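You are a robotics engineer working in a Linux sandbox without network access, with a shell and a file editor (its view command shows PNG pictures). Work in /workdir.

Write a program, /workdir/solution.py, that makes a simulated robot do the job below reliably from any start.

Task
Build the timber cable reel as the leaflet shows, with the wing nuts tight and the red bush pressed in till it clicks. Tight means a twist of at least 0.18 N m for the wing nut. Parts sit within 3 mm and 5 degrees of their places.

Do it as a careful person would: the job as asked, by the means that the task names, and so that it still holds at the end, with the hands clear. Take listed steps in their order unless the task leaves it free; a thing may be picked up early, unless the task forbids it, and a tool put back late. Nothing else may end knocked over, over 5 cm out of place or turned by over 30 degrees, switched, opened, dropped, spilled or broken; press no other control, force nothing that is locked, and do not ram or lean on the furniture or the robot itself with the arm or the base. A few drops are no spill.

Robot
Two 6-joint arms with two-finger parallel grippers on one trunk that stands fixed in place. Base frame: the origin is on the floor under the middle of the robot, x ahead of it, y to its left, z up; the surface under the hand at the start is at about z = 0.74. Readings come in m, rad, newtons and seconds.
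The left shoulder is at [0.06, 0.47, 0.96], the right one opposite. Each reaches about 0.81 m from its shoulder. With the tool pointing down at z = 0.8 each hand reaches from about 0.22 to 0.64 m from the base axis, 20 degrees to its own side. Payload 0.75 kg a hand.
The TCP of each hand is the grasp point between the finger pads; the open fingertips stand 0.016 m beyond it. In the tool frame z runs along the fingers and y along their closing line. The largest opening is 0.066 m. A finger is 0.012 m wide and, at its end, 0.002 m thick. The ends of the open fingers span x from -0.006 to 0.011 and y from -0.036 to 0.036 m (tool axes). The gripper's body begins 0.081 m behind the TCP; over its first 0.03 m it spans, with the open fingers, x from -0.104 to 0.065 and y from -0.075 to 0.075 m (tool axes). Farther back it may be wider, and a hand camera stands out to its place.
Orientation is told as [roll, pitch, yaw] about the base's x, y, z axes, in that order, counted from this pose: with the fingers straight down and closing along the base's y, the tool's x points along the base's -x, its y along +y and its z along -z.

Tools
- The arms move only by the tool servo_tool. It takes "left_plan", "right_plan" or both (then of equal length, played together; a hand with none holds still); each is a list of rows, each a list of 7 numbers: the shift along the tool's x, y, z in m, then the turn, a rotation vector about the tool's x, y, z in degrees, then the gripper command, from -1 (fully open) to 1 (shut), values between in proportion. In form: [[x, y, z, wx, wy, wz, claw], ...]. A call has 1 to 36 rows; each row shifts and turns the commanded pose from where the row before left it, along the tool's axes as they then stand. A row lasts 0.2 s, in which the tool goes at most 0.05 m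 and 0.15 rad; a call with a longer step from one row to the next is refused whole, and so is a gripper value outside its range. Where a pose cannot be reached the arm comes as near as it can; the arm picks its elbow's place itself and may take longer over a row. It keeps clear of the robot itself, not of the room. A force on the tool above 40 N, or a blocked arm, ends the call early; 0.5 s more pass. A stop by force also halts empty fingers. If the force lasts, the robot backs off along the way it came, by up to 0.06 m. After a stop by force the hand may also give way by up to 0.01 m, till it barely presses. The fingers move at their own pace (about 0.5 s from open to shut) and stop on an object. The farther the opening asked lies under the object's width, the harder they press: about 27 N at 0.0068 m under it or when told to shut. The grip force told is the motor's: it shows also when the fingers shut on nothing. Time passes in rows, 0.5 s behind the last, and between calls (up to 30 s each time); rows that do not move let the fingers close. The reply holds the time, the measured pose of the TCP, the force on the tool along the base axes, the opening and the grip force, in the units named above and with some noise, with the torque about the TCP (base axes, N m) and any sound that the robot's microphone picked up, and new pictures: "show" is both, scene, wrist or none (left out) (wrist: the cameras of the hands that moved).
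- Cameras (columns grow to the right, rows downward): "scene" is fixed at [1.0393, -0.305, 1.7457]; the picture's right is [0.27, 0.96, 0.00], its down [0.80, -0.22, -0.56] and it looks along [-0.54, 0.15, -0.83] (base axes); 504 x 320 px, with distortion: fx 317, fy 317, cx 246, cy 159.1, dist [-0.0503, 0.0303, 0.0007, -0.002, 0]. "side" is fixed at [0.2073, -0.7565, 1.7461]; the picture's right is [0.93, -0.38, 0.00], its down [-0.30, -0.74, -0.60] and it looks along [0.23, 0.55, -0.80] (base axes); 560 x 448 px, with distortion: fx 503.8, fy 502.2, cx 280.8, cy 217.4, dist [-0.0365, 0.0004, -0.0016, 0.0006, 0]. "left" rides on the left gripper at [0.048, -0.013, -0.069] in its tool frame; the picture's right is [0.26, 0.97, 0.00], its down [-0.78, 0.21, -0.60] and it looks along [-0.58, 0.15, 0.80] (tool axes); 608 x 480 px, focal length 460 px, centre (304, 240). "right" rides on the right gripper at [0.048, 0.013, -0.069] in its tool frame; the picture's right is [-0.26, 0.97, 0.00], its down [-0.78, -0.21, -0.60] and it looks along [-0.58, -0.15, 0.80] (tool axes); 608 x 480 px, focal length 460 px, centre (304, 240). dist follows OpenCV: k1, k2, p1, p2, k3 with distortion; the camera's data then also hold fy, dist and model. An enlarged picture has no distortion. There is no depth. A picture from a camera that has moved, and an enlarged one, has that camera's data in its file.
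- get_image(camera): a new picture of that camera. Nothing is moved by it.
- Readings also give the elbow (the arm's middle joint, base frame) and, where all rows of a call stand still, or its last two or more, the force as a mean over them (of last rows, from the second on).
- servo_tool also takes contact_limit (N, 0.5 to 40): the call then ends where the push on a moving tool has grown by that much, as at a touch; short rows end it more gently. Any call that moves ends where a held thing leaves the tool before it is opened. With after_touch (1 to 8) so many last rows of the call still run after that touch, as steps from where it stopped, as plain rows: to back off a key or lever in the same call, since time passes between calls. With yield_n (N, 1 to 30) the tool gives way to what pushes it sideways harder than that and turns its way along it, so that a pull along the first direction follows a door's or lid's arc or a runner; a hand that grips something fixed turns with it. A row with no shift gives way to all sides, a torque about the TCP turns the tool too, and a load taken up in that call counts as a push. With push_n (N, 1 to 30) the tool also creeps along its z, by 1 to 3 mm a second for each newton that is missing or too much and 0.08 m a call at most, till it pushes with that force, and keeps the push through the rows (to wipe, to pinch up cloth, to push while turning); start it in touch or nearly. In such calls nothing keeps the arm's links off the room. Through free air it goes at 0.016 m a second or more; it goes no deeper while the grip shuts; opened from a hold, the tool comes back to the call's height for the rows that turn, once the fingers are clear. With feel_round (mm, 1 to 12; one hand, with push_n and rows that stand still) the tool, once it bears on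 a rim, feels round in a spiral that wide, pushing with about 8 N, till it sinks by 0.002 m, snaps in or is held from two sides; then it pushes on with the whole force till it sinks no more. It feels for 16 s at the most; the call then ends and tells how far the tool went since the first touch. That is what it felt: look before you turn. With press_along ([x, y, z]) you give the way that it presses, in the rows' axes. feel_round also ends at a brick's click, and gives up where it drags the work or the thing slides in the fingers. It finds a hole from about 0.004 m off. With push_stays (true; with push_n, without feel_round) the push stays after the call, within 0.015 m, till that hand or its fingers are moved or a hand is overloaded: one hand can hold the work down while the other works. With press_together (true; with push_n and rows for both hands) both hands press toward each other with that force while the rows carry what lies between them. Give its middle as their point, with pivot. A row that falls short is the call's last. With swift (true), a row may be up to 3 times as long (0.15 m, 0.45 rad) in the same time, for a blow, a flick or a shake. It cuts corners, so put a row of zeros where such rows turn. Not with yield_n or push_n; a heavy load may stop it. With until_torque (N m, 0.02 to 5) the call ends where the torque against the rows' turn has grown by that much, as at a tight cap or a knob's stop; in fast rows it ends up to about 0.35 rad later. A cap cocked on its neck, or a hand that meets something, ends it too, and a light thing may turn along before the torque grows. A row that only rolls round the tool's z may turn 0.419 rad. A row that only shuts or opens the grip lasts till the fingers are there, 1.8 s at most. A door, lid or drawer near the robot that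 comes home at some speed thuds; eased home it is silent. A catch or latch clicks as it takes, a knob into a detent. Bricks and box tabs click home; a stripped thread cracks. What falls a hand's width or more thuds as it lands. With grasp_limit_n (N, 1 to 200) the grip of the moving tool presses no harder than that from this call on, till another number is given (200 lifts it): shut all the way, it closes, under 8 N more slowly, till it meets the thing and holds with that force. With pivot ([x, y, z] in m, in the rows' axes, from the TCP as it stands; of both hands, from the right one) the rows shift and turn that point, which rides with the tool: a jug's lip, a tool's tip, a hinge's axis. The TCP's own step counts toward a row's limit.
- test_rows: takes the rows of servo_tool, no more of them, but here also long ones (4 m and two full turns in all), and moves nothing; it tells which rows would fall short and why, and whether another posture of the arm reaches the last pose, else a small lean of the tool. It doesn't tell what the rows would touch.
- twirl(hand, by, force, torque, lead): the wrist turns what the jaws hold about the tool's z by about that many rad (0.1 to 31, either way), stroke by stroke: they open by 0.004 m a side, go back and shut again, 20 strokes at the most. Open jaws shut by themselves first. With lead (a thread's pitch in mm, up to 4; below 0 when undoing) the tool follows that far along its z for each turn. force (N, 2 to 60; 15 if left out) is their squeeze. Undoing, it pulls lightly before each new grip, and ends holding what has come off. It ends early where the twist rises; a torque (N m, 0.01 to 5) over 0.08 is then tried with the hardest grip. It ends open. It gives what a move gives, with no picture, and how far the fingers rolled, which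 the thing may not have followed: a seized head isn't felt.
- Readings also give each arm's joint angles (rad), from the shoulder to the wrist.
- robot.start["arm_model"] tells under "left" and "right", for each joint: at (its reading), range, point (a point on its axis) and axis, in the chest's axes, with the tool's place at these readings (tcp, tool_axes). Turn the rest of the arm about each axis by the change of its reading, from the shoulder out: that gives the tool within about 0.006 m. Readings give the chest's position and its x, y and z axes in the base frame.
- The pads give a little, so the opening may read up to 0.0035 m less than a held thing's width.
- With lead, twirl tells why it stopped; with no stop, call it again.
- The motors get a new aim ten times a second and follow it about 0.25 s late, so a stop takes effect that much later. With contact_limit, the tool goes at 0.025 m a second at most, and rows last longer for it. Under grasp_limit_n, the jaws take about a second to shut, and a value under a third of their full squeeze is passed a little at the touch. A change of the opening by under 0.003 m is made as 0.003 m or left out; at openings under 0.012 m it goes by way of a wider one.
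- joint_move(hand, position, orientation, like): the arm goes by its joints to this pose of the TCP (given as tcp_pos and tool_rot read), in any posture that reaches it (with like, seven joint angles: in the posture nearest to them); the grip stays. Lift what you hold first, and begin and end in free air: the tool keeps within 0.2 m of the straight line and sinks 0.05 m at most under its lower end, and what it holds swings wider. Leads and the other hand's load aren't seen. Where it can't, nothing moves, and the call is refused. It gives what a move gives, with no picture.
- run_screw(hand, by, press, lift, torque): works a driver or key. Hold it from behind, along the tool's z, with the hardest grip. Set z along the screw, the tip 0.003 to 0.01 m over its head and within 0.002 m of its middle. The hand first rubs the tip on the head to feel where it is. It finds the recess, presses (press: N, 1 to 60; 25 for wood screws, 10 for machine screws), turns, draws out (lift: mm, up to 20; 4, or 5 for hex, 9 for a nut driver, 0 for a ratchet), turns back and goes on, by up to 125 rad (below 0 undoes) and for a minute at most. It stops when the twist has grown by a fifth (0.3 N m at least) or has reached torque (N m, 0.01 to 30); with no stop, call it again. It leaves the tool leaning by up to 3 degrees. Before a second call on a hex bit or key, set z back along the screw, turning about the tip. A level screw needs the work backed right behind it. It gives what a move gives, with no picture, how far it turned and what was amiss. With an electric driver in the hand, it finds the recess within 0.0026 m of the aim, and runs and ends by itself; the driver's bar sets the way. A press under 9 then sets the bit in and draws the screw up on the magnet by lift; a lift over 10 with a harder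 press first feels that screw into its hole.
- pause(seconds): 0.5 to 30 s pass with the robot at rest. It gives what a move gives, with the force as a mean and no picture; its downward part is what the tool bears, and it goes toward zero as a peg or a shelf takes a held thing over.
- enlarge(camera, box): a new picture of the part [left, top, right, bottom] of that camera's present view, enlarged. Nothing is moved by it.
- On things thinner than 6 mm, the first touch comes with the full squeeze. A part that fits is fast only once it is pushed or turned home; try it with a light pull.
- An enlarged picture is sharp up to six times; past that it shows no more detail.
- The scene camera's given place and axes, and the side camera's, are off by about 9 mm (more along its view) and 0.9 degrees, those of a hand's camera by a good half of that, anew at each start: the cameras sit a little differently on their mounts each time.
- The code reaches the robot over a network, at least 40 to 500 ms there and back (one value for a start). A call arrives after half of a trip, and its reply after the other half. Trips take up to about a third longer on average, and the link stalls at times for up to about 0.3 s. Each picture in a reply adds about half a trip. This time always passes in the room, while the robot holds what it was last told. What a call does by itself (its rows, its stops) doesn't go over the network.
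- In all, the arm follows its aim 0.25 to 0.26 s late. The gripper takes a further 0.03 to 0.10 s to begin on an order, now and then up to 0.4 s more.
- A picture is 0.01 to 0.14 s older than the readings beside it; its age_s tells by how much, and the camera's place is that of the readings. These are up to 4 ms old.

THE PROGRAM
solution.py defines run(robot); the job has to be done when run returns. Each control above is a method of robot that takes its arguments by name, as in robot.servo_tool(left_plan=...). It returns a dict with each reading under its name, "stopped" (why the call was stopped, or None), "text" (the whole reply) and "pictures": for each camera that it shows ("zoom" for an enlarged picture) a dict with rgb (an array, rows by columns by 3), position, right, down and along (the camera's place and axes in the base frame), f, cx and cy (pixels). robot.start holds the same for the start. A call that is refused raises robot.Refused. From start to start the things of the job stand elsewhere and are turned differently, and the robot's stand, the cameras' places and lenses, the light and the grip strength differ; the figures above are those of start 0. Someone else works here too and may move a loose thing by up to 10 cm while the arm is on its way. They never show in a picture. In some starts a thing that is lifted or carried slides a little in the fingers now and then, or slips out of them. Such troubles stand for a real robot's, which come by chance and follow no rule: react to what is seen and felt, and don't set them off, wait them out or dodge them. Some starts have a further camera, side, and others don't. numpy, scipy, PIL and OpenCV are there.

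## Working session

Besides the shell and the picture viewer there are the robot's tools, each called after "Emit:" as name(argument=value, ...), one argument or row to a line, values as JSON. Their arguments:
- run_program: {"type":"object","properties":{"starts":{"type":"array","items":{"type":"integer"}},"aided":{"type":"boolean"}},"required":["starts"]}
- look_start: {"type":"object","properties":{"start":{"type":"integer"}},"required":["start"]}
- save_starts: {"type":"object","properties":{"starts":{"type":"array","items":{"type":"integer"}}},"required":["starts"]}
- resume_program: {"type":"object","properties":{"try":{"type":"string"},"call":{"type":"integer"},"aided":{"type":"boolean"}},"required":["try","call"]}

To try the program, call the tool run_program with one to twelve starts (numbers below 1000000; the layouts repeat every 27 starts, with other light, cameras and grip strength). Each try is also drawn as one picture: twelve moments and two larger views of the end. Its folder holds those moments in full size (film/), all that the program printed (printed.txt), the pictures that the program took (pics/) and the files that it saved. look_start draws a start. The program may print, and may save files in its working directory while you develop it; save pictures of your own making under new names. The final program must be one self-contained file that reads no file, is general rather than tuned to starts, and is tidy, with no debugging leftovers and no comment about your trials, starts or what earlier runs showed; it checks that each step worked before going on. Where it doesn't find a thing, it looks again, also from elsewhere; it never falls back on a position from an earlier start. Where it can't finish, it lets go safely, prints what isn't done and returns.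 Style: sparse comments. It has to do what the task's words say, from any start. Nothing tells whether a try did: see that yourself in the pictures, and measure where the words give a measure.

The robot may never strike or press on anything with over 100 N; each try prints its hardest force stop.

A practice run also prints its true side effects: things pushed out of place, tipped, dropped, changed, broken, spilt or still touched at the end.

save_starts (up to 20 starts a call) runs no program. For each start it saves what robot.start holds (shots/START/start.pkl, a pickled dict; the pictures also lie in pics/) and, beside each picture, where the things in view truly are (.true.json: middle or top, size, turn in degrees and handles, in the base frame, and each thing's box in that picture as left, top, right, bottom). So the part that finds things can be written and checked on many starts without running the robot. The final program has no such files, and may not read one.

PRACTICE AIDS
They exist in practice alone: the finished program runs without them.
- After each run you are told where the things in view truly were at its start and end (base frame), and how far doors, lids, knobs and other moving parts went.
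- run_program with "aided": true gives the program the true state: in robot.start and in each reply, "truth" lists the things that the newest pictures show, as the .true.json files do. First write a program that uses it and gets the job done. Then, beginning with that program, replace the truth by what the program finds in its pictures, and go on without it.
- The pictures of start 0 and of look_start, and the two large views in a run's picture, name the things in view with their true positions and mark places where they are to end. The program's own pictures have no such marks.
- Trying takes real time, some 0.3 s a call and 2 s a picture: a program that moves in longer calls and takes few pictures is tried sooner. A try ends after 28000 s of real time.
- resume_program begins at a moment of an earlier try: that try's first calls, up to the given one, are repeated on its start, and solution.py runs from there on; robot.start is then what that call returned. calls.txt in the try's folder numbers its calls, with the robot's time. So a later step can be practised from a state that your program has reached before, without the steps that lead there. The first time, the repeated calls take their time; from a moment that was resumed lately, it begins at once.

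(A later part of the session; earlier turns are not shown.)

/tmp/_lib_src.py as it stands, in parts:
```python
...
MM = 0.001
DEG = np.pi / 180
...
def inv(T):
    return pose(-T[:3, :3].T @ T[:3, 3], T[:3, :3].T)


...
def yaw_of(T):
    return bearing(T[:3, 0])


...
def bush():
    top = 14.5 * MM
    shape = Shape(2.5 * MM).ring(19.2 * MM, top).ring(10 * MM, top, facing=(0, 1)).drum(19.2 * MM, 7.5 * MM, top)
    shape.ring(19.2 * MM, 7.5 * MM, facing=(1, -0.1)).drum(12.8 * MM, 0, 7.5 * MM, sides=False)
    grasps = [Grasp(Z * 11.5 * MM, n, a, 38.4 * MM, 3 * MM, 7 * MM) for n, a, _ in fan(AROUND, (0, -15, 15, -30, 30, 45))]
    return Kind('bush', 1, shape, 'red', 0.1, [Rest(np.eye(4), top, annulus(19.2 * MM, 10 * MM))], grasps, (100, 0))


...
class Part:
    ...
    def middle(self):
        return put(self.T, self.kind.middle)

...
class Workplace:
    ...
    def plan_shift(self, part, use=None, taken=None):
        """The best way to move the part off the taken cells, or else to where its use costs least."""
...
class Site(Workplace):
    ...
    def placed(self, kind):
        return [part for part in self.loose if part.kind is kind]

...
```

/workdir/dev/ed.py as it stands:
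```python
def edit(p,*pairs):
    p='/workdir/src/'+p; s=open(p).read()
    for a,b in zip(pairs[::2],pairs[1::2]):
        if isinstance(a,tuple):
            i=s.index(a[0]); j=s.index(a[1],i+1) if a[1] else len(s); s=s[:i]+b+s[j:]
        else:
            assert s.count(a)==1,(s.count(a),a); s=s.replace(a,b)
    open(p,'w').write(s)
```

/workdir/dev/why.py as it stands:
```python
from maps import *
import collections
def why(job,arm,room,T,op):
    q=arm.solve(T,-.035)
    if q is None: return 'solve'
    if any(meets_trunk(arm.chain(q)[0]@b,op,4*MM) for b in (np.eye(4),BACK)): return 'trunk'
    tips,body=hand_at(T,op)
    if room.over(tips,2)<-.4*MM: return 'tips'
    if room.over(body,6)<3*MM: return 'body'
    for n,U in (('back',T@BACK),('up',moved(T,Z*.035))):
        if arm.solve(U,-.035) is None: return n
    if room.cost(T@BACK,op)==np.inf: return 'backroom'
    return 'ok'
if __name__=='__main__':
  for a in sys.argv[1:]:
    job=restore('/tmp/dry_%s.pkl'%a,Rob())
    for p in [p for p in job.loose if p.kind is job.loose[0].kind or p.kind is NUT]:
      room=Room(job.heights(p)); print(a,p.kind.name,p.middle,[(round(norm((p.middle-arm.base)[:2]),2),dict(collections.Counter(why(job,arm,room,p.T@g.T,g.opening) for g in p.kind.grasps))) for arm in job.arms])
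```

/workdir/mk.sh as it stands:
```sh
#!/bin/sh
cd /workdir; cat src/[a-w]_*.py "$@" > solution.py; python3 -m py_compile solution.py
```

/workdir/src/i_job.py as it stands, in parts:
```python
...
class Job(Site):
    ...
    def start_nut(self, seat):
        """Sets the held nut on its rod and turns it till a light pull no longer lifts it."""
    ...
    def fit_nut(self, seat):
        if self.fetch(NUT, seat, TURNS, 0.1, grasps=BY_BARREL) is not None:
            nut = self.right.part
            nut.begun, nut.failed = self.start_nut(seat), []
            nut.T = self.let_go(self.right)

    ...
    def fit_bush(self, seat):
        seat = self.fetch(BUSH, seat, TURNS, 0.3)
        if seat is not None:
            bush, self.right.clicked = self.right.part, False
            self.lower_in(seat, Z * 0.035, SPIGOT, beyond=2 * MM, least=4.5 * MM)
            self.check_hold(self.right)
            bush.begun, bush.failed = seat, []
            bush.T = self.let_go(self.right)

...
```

```bash
cd /workdir; cat src/h_survey.py src/e_calib.py
```

```text
# ---------------------------------------------------------------- getting ready

LOOKOUTS = [(0.52, 0.22), (0.44, 0.16), (0.24, 0.16), (0.2, 0.34), (0.28, 0.4), (0.44, 0.4), (0.48, 0.58), (0.36, 0.58)]
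AS_LAID_OUT = {TUBE: (0, 0), STAVE: (0, 6), UPPER: (0, 0), WASHER: (0, 16), NUT: (1, 3), BUSH: (0, 0)}
WITHIN_REACH = 0.478


class Site(Workplace):
    """Finds the parts and brings the lower flange within the right arm's reach."""

    def lookouts(self, arm):
        return [np.array([x, -y * arm.mirror, BENCH]) for x, y in LOOKOUTS]

    def reel_guesses(self):
        for arm in self.arms:
            self.park(arm)
        cameras = [name for name in ('scene', 'side') if name in self.robot.start['pictures']]
        views = [View(self.robot.get_image(camera=name)['pictures'][name]) for name in cameras]
        yield from sorted((disc for view in views for disc in wooden_discs(view)), key=lambda disc: -disc[0])
        for arm in self.arms:
            for target in self.lookouts(arm):
                view = self.view_of(arm, target, 0.45)
                yield from wooden_discs(view) if view else []

    def first_sight(self):
        for _, guess in self.reel_guesses():
            view = self.view_of(self.right, at(guess), 0.38)
            fit = view and rough_lower(view, guess, 0.08)
            log('first sight', at(guess), fit and fit.share)
            if fit and fit.share > 0.62 and fit.seen > 150:
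                return view, fit.T
        raise Trouble('the lower flange was not found')

    def calibrate(self, attempt):
        calibration = Calibration(self.arms, None)
        calibration.add(*self.first_sight())
        for arm in self.arms:
            views = [view for view in calibration.sightings if view.arm is arm]
            for seed, count in enumerate((8, 4, 0)):
                if not count:
                    raise Trouble('the sightings of the lower flange do not agree')
                for q in calibration.stations(arm, Room(self.ground), count, seed + 3 * attempt):
                    self.go(arm, arm.true(q), rest=1, show='wrist')
                    views.append(arm.look())
                    fit = rough_lower(views[-1], calibration.flange, 0.06)
                    log('  station', round(fit.share, 2), fit.seen, gap(fit.T, calibration.flange) * 1e3)
                    views[-1].shed()
                    if fit.share > 0.65 and fit.seen > 150:
                        calibration.add(views[-1], fit.T)
                        calibration.solve()
                calibration.add_fingers(views)
                calibration.solve()
                arm.doubt = 13
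                calibration.revise(views)
                calibration.solve()
                misses = calibration.misses([arm])
                log('calibrated', arm.side, len(misses), np.linalg.norm(misses, axis=-1), arm.error * 1e3, at(calibration.flange) * 1e3)
                if sum(norm(miss) < 6 for miss in misses) >= max(7, 0.75 * len(misses)):
                    break
            self.views += views + self.overview(arm)
        self.reel = calibration.flange

    def overview(self, arm, turn=0.0, distance=0.42):
        views = [view for view in (self.view_of(arm, target, distance, turn) for target in self.lookouts(arm)) if view]
        for view in views:
            view.wide = True
        return views

    def placed(self, kind):
        return [part for part in self.loose if part.kind is kind]

    def missing(self, kind):
        return kind.count - len(self.placed(kind)) - sum(other is kind for other, _ in self.built)

    def is_new(self, part):
        known = [other.middle for other in self.placed(part.kind)]
        known += [put(self.reel @ seat, kind.middle) for kind, seat in self.built if kind is part.kind]
        return all(norm((part.middle - middle)[:2]) > min(part.kind.radius, 0.02) for middle in known)

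    def enter(self, parts):
        """Takes up those of the found parts that are not yet known."""
        for part in parts:
            log('  found', part.kind.name, round(part.score, 2), part.middle * 1e3, round(lean_of(part.T) / DEG), self.is_new(part))
            if self.is_new(part) and part.score > 0.36 and self.missing(part.kind) > 0:
                if part.kind in (TUBE, STAVE) and lean_of(part.T) > 1.1:
                    part = min((part, part.end_over_end()), key=lambda way: self.effort(way, self.heights()))
                self.loose.append(part)

    def survey(self):
        for attempt in range(3):
            try:
                self.views = []
                self.calibrate(attempt)
                break
            except Trouble:
                if attempt == 2:
                    raise
        for view in self.views:
            view.refresh()
        for arm in self.arms:
            self.bench.learn_tint([view for view in self.views if view.arm is arm and not view.wide], self.reel)
        views = [view for view in self.views if view.wide]
        for attempt in range(3):
            for kind, (rest, support) in AS_LAID_OUT.items():
                if self.missing(kind):
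                    self.enter(find_parts(views, kind, [kind.rests[rest]], [BENCH + support * MM]))
            if attempt == 2 or not any(self.missing(kind) for kind in KINDS):
                break
            views = [view for view in self.views if not view.wide]
            if attempt:
                views = self.overview(self.left, 0.9, 0.36) + self.overview(self.right, -0.9, 0.36)
                self.views += views
        while self.views:
            self.bench.add(self.views.pop())
        self.map_ground()

    def map_ground(self):
        """Places the stave rack and the washer board by what stands on them, and the leaflet."""
        staves, washers = (np.array([part.middle for part in self.placed(kind)]) for kind in (STAVE, WASHER))
        if len(staves) < 5 or len(washers) < 2:
            raise Trouble('the staves and washers were not found')
        yaw = np.angle(np.sum([np.exp(2j * yaw_of(part.T)) for part in self.placed(STAVE)]) * -1) / 2
        spread = staves @ rot(Z * yaw)
        rack = flat(*(rot(Z * yaw) @ (spread.min(0) + spread.max(0)) / 2)[:2], BENCH, yaw)
        offset = np.median(put(inv(rack), washers)[:, 0])
        holders = paint([(RACK, rack), (BOARD, rack @ flat(offset, 0, 0, np.pi * (offset > 0)))])
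        self.top = self.bench.top(np.maximum(holders, paint([(LOWER, self.reel)] + self.things())) > 0)
        self.ground = np.maximum(holders, self.bench.leaflet(self.top))
        for part in self.placed(NUT):
            under = np.median(holders[cell_of(put(part.T, NUT.skin))])
            part.T = part.seated(part.T, BENCH + min(under, 8 * MM))
        log('rack', at(rack) * 1e3, yaw / DEG, offset)

    def sweep(self, target):
        """The cells that the lower flange passes on its way to the target."""
        start, way = at(self.reel)[:2], (target - at(self.reel))[:2]
        share = np.clip((CELLS - start) @ way / (way @ way + 1e-9), 0, 1)
        return np.linalg.norm(CELLS - start - share[..., None] * way, axis=2) < RIM_RADIUS + 0.02

    def building_site(self):
        """The best place for the lower flange: near the right arm, with room left to hand parts over."""
        here, small = at(self.reel), [part for part in self.loose if part.kind is not UPPER]
        fixed = np.maximum(self.ground, paint([(UPPER.shape, part.T) for part in self.placed(UPPER)])) > 0
        clear, inside = depth_in(~fixed), depth_in(self.top)
        free = depth_in(self.top & ~fixed & (paint(self.things()) == 0))
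        handover = (12 * np.maximum(distance_to(self.right.base) - 0.5, 0) + 25 * np.maximum(0.06 - free, 0)
                    + 5 * np.maximum(distance_to(self.left.base) - 0.5, 0) + 9 * (free < 0.04))
        places, handover = CELLS[::3, ::3][handover[::3, ::3] < 4], handover[::3, ::3][handover[::3, ::3] < 4]
        choices = []
        for span, turn in itertools.product(np.arange(0.42, 0.475, 0.01), np.arange(-0.5, 0.5, 0.015)):
            target = self.right.base * (1, 1, 0) + span * heading(bearing(here - self.right.base) + turn) + Z * BENCH
            path = here + np.linspace(0, 1, 30)[:, None] * (target - here)
            room = clear[cell_of(path)]
            if inside[cell_of(target)] > 0.1 and room.min() > min(room[0] - 3 * MM, 0.128):
                blockers = sum(np.linalg.norm(path - part.middle, axis=1).min() < 0.165 for part in small if part.kind is not STAVE)
                passing = np.min(handover[np.linalg.norm(places - target[:2], axis=1) > 0.175], initial=4)
                cost = (3 * norm(target - here) + 0.3 * blockers + passing + 15 * max(span - 0.455, 0)
                        + 30 * max(0.145 - room[-1], 0) + 30 * max(0.125 - inside[cell_of(target)], 0))
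                choices.append((cost, target))
        if not choices:
            raise Trouble('there is no room for the reel within reach')
        log('site', *min(choices, key=first))
        return min(choices, key=first)[1]

    def bring_near(self):
        """One step toward the building site: a part out of the way, or a pull on the flange."""
        target = self.building_site()
        swept = self.sweep(target)
        for part in self.loose:
            if part.kind not in (UPPER, STAVE) and swept[cell_of(put(part.T, part.kind.skin))].any():
                if self.ground[cell_of(part.middle)] == 0 and self.shift(part, taken=grown(swept.astype(np.uint8), 0.02) > 0):
                    return
        self.drag(target)

    def drag(self, target):
        arm, room, way = self.right, Room(self.heights()), target - at(self.reel)
        choices = []
        for rod, turn, pitch in itertools.product(RODS, (0, 0.8, -0.8), (0, 0.25, 0.5, 0.75)):
            R = downward(bearing(at(self.reel) - arm.base) + turn, pitch)
            T = pose(put(self.reel, rod + Z * (ROD_TOP - 0.022)) - R @ (PAD, 0, TIP - 6 * MM), R)
            cost = self.access(arm, room, T, 0.034) + self.access(arm, Room(self.ground), moved(T, way), 0.034)
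            choices.append((cost - 2 * unit(self.reel[:3, :3] @ rod) @ unit(way), inv(self.reel) @ T))
        cost, hold = min(choices, key=first)
        if cost == np.inf:
            raise Trouble('no rod of the lower flange is within reach')
        arm.opening = 0.034
        self.go(arm, self.reel @ hold @ BACK, rest=1, show='wrist')
        goal = self.sight_reel(arm.look()) @ hold
        if norm(target - at(self.reel) - way) < 0.01:
            arm.glide(goal, 0.015)
            arm.settle(goal, within=1.5 * MM, upright=4 * MM, tries=3)
            arm.opening = 0
            arm.send([np.zeros(6)] * 2)
            log('drag', way * 1e3, arm.width)
            if 3 * MM < arm.width < 11 * MM:
                start = arm.tool
                arm.glide(moved(start, way), 0.008)
                self.reel = moved(self.reel, (at(arm.tool) - at(start)) * (1, 1, 0))
            arm.grip(0.034)
            arm.glide(arm.raised(arm.tool @ BACK, 0), 0.015)
            self.find_reel()

    def find_reel(self):
        """Looks for the reel near its last place, and takes it to have turned by the least that fits."""
        for arm, turn in itertools.product([arm for arm in self.arms if arm.part is None], (0, 0.9, -0.9)):
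            view = self.view_of(arm, at(self.reel) + Z * self.decked * DECK, 0.36, turn)
            last = self.reel
            for self.reel in self.reel_places(view) if view else []:
                with contextlib.suppress(Moved):
                    return self.sight_reel(view)
            self.reel = last
        raise Moved()

    def reel_places(self, view):
        """Where the reel may be: where it was, or where its outline or the staves' tops show."""
        shape, seat = (DECK_SHAPE, UPPER_SEAT) if self.decked else (LOWER, np.eye(4))
        crown, last = Shape(5 * MM).ring(RIM_RADIUS, PLY), self.reel @ seat
        for _, T in [] if self.decked else self.on_reel(np.eye(4))[1:]:
            crown.loop(put(T, stave_profile(0, 0.1))).solid(put(T, STAVE.shape.hulls[0]))
        turned = [last @ flat(0, 0, 0, a) for a in np.arange(-44, 45, 2) * DEG]
        for picture, sought, poses, reach in ((view, crown, turned[2::3], 0.01), (in_wood(view), OUTLINE, [last], 0.13),
                                              (view, crown, turned[2::3], 0.13)):
            T = best_pose([picture], sought, poses, square(reach, 5 * MM), 5)[1]
            T = Fit([view], crown, T, [0.02, 0.02, 2 * MM, 0.01, 0.01, 0.03], (14, 8, 4, 2)).T
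            places = [moved(U, (at(T) - at(last)) * (1, 1, 0)) for U in turned]
            scores = [best_pose([view], shape, [U], square(2 * MM, 2 * MM), 2.5, self.on_reel(U @ inv(seat)))[0] for U in places]
            yield places[int(np.argmax(scores))] @ inv(seat)

    def on_reel(self, reel):
        return [(kind.shape, reel @ seat) for kind, seat in self.built if kind is not UPPER]

    def sight_reel(self, view, held=(), reach=6 * MM):
        """The reel's pose as this picture has it; it is also kept for later."""
        seen = self.see_reel(view, held, reach)
        if seen is None:
            raise Moved()
        self.reel = flat(seen[0, 3], seen[1, 3], BENCH, yaw_of(seen))
        return seen


# ---------------------------------------------------------------- calibration

ERROR_SPREAD = np.r_[np.full(6, 0.035), 3.5 * MM, 3.5 * MM, 9 * MM, np.full(3, 0.008), 0.002, 0.004, 0.006, 0.006]
LOOSE = [0.05, 0.05, 0.02, 0.06, 0.06, 0.1]


def in_wood(view):
    """The view with only the wood showing."""
    plain = copy.copy(view)
    plain.soft, plain.grains = np.repeat(3 * blur(view.hue('wood'), 1.5)[..., None], 3, 2), {}
    return plain


def rough_lower(view, T, reach):
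    """The lower flange from a guess within reach, by a camera whose pose is not trusted."""
    plain = in_wood(view)
    T = best_pose([plain], OUTLINE, [T], square(reach, 5 * MM), 5)[1]
    T = Fit([plain], OUTLINE, T, [0.05, 0.05, 0.015, 0.04, 0.04, 0.01], (20, 10, 5)).T
    T = Fit([view], RIM, T, LOOSE, (5, 3, 2)).T
    turns = [best_pose([view], LOWER, [T @ flat(0, 0, 0, a)], np.zeros((1, 3)), 3) for a in np.arange(-45, 45, 2) * DEG]
    U = max(turns, key=first)[1]
    starts = [(U @ flat(0, 0, 0, a), reaches) for a in (0, -0.04, 0.04) for reaches in ((3, 2, 2), (10, 6, 4, 2.5, 2))]
    return max((Fit([view], LOWER, U, LOOSE, reaches) for U, reaches in starts), key=lambda fit: fit.share)


class Calibration:
    """Works out the errors of both arms' readings from their sightings of the lower flange."""

    def __init__(self, arms, flange):
        self.arms, self.flange, self.sightings, self.tips = arms, flange, {}, {}

    def add(self, view, T):
        if not self.sightings:
            self.flange = flat(T[0, 3], T[1, 3], BENCH, yaw_of(T))
        self.sightings[view] = inv(view.camera) @ T

    def add_fingers(self, views):
        """Notes in which directions the camera has its own open fingertips."""
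        view, arm = copy.copy(views[0]), views[0].arm
        view.soft, view.grains = np.median([view.soft for view in views[:9]], axis=0), {}
        view.camera, view.open, axes = arm.lens, view.inside(), arm.lens[:3, :3]
        ranges = [pose(axes[:, 2] * d * MM) for d in range(-30, 31, 3)]
        T = best_pose([view], FINGER_EDGES, ranges, square(13 * MM, 0.7 * MM) @ axes.T, 3)[1]
        fit = Fit([view], FINGER_EDGES, T, ERROR_SPREAD[6:12], (8, 5, 3, 2), axes=axes, prior=np.eye(4), pivot=view.eye)
        log('  fingers', round(fit.share, 2), fit.seen, at(inv(arm.lens) @ inv(fit.T) @ arm.lens) * 1e3)
        if fit.share > 0.7:
            self.tips[arm] = unit(put(inv(arm.lens) @ fit.T, FINGER_TIPS))

    def misses(self, arms):
        out = []
        for view, seen in self.sightings.items():
            if view.arm in arms:
                T = view.arm.true(view.q, view.load) @ view.arm.mount() @ seen
                d = gap(T @ flat(0, 0, PLY), self.flange @ flat(0, 0, PLY))
                d[5] = wrap(d[5], np.pi / 4)
                out.append(d / np.array([0.4 * MM, 0.4 * MM, 0.5 * MM, 0.004, 0.004, 0.005]))
        return np.array(out)

    def solve(self):
        """Only both arms together tell how each is turned about its base."""
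        arms = [arm for arm in self.arms if any(view.arm is arm for view in self.sightings)]

        def residuals(p):
            for k, arm in enumerate(arms):
                arm.error = p[3 + 16 * k:19 + 16 * k].copy()
            self.flange = flat(p[0], p[1], BENCH, p[2])
            tips = [(unit(put(inv(arm.mount()), FINGER_TIPS)) - self.tips[arm]).ravel() / 0.002 for arm in self.tips]
            return np.concatenate(tips + [arm.error / ERROR_SPREAD for arm in arms] + [self.misses(arms).ravel()])

        start = np.concatenate([self.flange[:2, 3], [yaw_of(self.flange)]] + [arm.error for arm in arms])
        scale = np.concatenate([np.full(3, 0.01)] + [ERROR_SPREAD] * len(arms))
        if arms:
            residuals(least_squares(residuals, start, x_scale=scale, loss='soft_l1', f_scale=3, ftol=1e-4, max_nfev=20).x)

    def revise(self, views):
        """Fits the flange anew in each picture, beginning where all of them together put it."""
        for view in views:
            view.refresh()
        trials = [[Fit([view], LOWER, self.flange @ flat(0, 0, 0, turn), LOOSE, (5, 3, 2, 2)) for view in views]
                  for turn in (0, np.pi / 4)]
        turned = int(np.argmax([sum(fit.share for fit in fits) for fits in trials]))
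        self.flange = self.flange @ flat(0, 0, 0, turned * np.pi / 4)
        for view, fit in zip(views, trials[turned]):
            self.sightings.pop(view, None)
            view.shed()
            if fit.share > 0.68 and fit.seen > 150:
                self.sightings[view] = inv(view.camera) @ fit.T

    def stations(self, arm, room, count, seed):
        """Postures to see the flange from that together tell most about the arm's errors."""
        rng, found, target = np.random.default_rng(seed), [], at(self.flange) + Z * 0.03
        for _ in range(4000):
            R = rot(np.r_[rng.normal(size=2) * 0.45, 0]) @ downward(rng.uniform(-np.pi, np.pi))
            T = arm.viewpoint(target, R, rng.uniform(0.27, 0.42), 130)
            steep = unit(at(T @ arm.lens) - target)[2] > 0.68 and R[2, 2] < -0.6
            q = arm.solve(T, 0.08) if steep and T[2, 3] > 0.97 and 0.24 < T[0, 3] < 0.56 else None
            if len(found) == 70:
                break
            if q is not None and room.cost(T, OPENING) == 0:
                _, axes, points = arm.chain(q)
                found.append((q, np.vstack([np.cross(axes, target - points).T / MM, axes.T / 0.008])))
        known, chosen = np.diag(np.r_[np.full(6, 0.035), 0.03, 0.03, 1e-4, 1e-3, 1e-3, 0.1] ** -2.0), []
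        for _ in range(min(count, len(found))):
            gains = [np.c_[J, np.diag([1 / MM] * 3 + [125] * 3)] for _, J in found]
            best = int(np.argmax([np.linalg.slogdet(known + J.T @ J)[1] for J in gains]))
            known += gains[best].T @ gains[best]
            chosen.append(found.pop(best)[0])
        chosen.sort(key=lambda q: q[5], reverse=bool(arm.q[5] > 0))
        return chosen
```

```bash
cd /workdir; cat dev/t.py; echo ------; cat dev/e14.py; echo -----; grep -n "TROUBLE\|^[0-9]* [0-9]* shift\|pick right wing" keep/030_start152/dbg.txt | tail -50
```

```text
from why import *
for run,call in (('030_start152',768),('030_start152',760),('029_start125',354)):
    job=ck(run,call)
    p=min(job.placed(NUT),key=lambda p:-p.middle[0]); a=job.right; job.loose=[p]
    room=Room(job.heights(p)); print(run,call)
    for k,g in enumerate(NUT.grasps):
        T=p.T@g.T; aim=a.unchain(T)
        if aim is None: continue
        q=aim-a.bend(aim-a.bend(aim))
        if q[1]>1.2 or g.tilt>1.2 and 0: continue
        tips,body=hand_at(T,g.opening); i=(body[:,2]-room.layers[6][cell_of(body)]).argmin()
        print(k,round(np.degrees(np.arccos(-T[2,2]))),round(g.width*1e3,1),g.cost,'q',q.round(2),'tips %.1f body %.1f'%(room.over(tips,2)*1e3,room.over(body,6)*1e3),(put(inv(T),body[i])*1e3).round(),(body[i]*1e3).round(),why(job,a,room,T,g.opening))
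------
from ed import edit
edit('b_arm.py',
'''            blocked = attempt and (self.borne or norm(off) > max(3.5 * MM, 2.5 * norm(off - before)))
''','''            stuck = off[2] < 1 * MM and norm(off) > max(4 * MM, 2.5 * norm(off - before))
''',
'''attempt == tries or blocked:''','''attempt == tries or attempt and (self.borne or stuck):''')
edit('g_hands.py',
'''        kind, room, plans = part.kind, Room(self.heights(part)), []
''','''        # Each time that there was no way, the hand is let a little closer to things.
        kind, room, plans = part.kind, Room(np.maximum(self.heights(part) - 2.5 * MM * part.doubts, 0)), []
''',
)
edit('f_site.py','self.failed, self.hops, self.begun = [], 0, None','self.failed, self.hops, self.doubts, self.begun = [], 0, 0, None')
edit('i_job.py',
'''        part.failed.append(why)
        raise Lost(part, part.middle) if len(part.failed) > 2 else Trouble(why)''',
'''        part.doubts += 1
        raise Lost(part, part.middle) if part.doubts > 2 else Trouble(why)''',
'PATIENCE, SEARCHES = 24, 4','PATIENCE, SEARCHES = 40, 4')
-----
586:683 1614 pick right wing nut [ 460.5 -166.3  854. ] tilt 0 q [ 0.7  0.6  1.3 -0.   1.2 -0.1]
637:760 1798 shift wing nut []
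638:760 1798 TROUBLE Trouble('no hand can move the wing nut') 
641:760 1798 shift wing nut []
642:760 1798 TROUBLE Trouble('no hand can move the wing nut') 
645:760 1798 shift wing nut []
646:760 1798 TROUBLE Lost('the wing nut was lost from sight') 
652:764 1823 shift wing nut []
653:764 1823 TROUBLE Trouble('no hand can move the wing nut') 
656:764 1823 shift wing nut []
657:764 1823 TROUBLE Trouble('no hand can move the wing nut') 
660:764 1823 shift wing nut []
661:764 1823 TROUBLE Lost('the wing nut was lost from sight') 
667:768 1847 shift wing nut []
668:768 1847 TROUBLE Trouble('no hand can move the wing nut') 
671:768 1847 shift wing nut []
672:768 1847 TROUBLE Trouble('no hand can move the wing nut') 
675:768 1847 shift wing nut []
676:768 1847 TROUBLE Lost('the wing nut was lost from sight') 
682:772 1876 shift wing nut []
683:772 1876 TROUBLE Trouble('no hand can move the wing nut') 
686:772 1876 shift wing nut []
687:772 1876 TROUBLE Trouble('no hand can move the wing nut') 
690:772 1876 shift wing nut []
691:772 1876 TROUBLE Lost('the wing nut was lost from sight') 
697:776 1903 shift wing nut []
698:776 1903 TROUBLE Trouble('no hand can move the wing nut') 
701:776 1903 shift wing nut []
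702:776 1903 TROUBLE Trouble('no hand can move the wing nut') 
705:776 1903 shift wing nut []
706:776 1903 TROUBLE Lost('the wing nut was lost from sight') 
712:780 1932 shift wing nut []
713:780 1932 TROUBLE Trouble('no hand can move the wing nut') 
716:780 1932 shift wing nut []
717:780 1932 TROUBLE Trouble('no hand can move the wing nut') 
720:780 1932 shift wing nut []
721:780 1932 TROUBLE Lost('the wing nut was lost from sight') 
727:784 1959 shift wing nut []
728:784 1959 TROUBLE Trouble('no hand can move the wing nut') 
731:784 1959 shift wing nut []
732:784 1959 TROUBLE Trouble('no hand can move the wing nut') 
735:784 1959 shift wing nut []
736:784 1959 TROUBLE Lost('the wing nut was lost from sight') 
741:788 1988 shift wing nut [('right', 7.89), ('right', 11.4)]
742:788 1988 pick right wing nut [650.6 -36.7 748. ] tilt 49 q None
754:806 2042 pick right wing nut [ 398.4 -691.6  740. ] tilt 0 q [-0.6  0.6  1.9 -0.   0.7 -0.5]
757:808 2048 TROUBLE Lost('the wing nut was lost from sight') 
763:811 2060 shift wing nut [('right', 1.46), ('right', 3.32)]
764:811 2060 pick right wing nut [ 397.9 -679.9  748. ] tilt 75 q [-0.4  0.6  1.9 -0.4  0.8 -1. ]
770:817 2083 TROUBLE Trouble('the fingers missed the wing nut') 
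```

```bash
cd /workdir; ./mk.sh src/x_dev.py; cd dev; cat lib.py | head -20; cat > t.py <<'E'
from why import *
import functools
for run,call in [('030_start152',c) for c in (760,764,768,772,776,780,784)]+[('029_start125',354)]:
    job=ck(run,call)
    p=min(job.placed(NUT),key=lambda p:-p.middle[0]); a=job.right
    out=[]
    for d in (0,1,1.2,2,2.4,3):
        p.doubts=d
        plan=job.plan_shift(p)
        out.append((d,plan and NUT.grasps.index(plan[1])))
    print(run,call,(p.middle*1e3).round(1),round(yaw_of(p.T@inv(p.rest.T))/DEG),round(p.support*1e3),out,flush=True)
E
python3 t.py
```

```text
import glob
_src=''.join(open(f).read()+'\n' for f in sorted(glob.glob('/workdir/src/[a-w]_*.py')))
open('/tmp/_lib_src.py','w').write(_src)
exec(compile(_src,'/tmp/_lib_src.py','exec'))
from hook import load,pic
import pickle,sys
np.set_printoptions(precision=2,suppress=True,linewidth=170)
class Fake:
    def __init__(s,start): s.start=start
def log(*a): pass
def snap(*a,**k): pass
030_start152 760 [638.8 -38.6 748. ] 92 740 [(0, None), (1, 194), (1.2, 194), (2, 181), (2.4, 181), (3, 181)]
030_start152 764 [633.6 -37.  748.5] 95 741 [(0, None), (1, None), (1.2, None), (2, 168), (2.4, 155), (3, 155)]
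030_start152 768 [637.6 -37.5 748. ] 93 740 [(0, None), (1, None), (1.2, None), (2, None), (2.4, 194), (3, 194)]
030_start152 772 [637.3 -37.1 748. ] 94 740 [(0, None), (1, None), (1.2, None), (2, None), (2.4, 194), (3, 194)]
030_start152 776 [638.1 -37.6 748. ] 92 740 [(0, None), (1, None), (1.2, None), (2, 194), (2.4, 181), (3, 181)]
030_start152 780 [637.3 -37.5 748. ] 94 740 [(0, None), (1, None), (1.2, None), (2, 194), (2.4, 194), (3, 181)]
030_start152 784 [638.1 -37.5 748. ] 94 740 [(0, None), (1, 194), (1.2, 194), (2, 181), (2.4, 181), (3, 181)]
029_start125 354 [636.5 -39.4 748. ] 93 740 [(0, 194), (1, 181), (1.2, 181), (2, 181), (2.4, 181), (3, 181)]
```

```bash
cd /workdir/dev; cat > t.py <<'E'
from ed import edit
edit('g_hands.py','2.5 * MM * part.doubts','3 * MM * part.doubts')
edit('i_job.py','nut.begun, nut.failed = self.start_nut(seat), []','nut.begun, nut.doubts = self.start_nut(seat), 0',
'bush.begun, bush.failed = seat, []','bush.begun, bush.doubts = seat, 0')
E
python3 t.py; grep -n "doubts" ../src/*.py; cd ..; ./mk.sh src/x_dev.py; cd dev; timeout 550 python3 dry.py 0 17 25 10 11 12 13
```

```text
../src/f_site.py:13:        self.failed, self.hops, self.doubts, self.begun = [], 0, 0, None
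../src/g_hands.py:340:        kind, room, plans = part.kind, Room(np.maximum(self.heights(part) - 3 * MM * part.doubts, 0)), []
../src/i_job.py:218:            nut.begun, nut.doubts = self.start_nut(seat), 0
../src/i_job.py:284:            bush.begun, bush.doubts = seat, 0
../src/i_job.py:315:        part.doubts += 1
../src/i_job.py:316:        raise Lost(part, part.middle) if part.doubts > 2 else Trouble(why)
17/0 built 19 picks tu1 st16 up1 wa6 wi9 bu2 cpu 49 
25/0 built 19 picks tu2 st16 up1 wa8 wi8 bu2 cpu 35 
10/0 built 19 picks tu1 st16 up1 wa7 wi9 bu2 cpu 57 
11/0 built 19 picks tu1 st16 up1 wa8 wi10 bu1 cpu 63 
12/0 built 19 picks tu2 st16 up1 wa7 wi8 bu1 cpu 36 
13/0 built 19 picks tu1 st16 up1 wa8 wi9 bu1 cpu 38 
```

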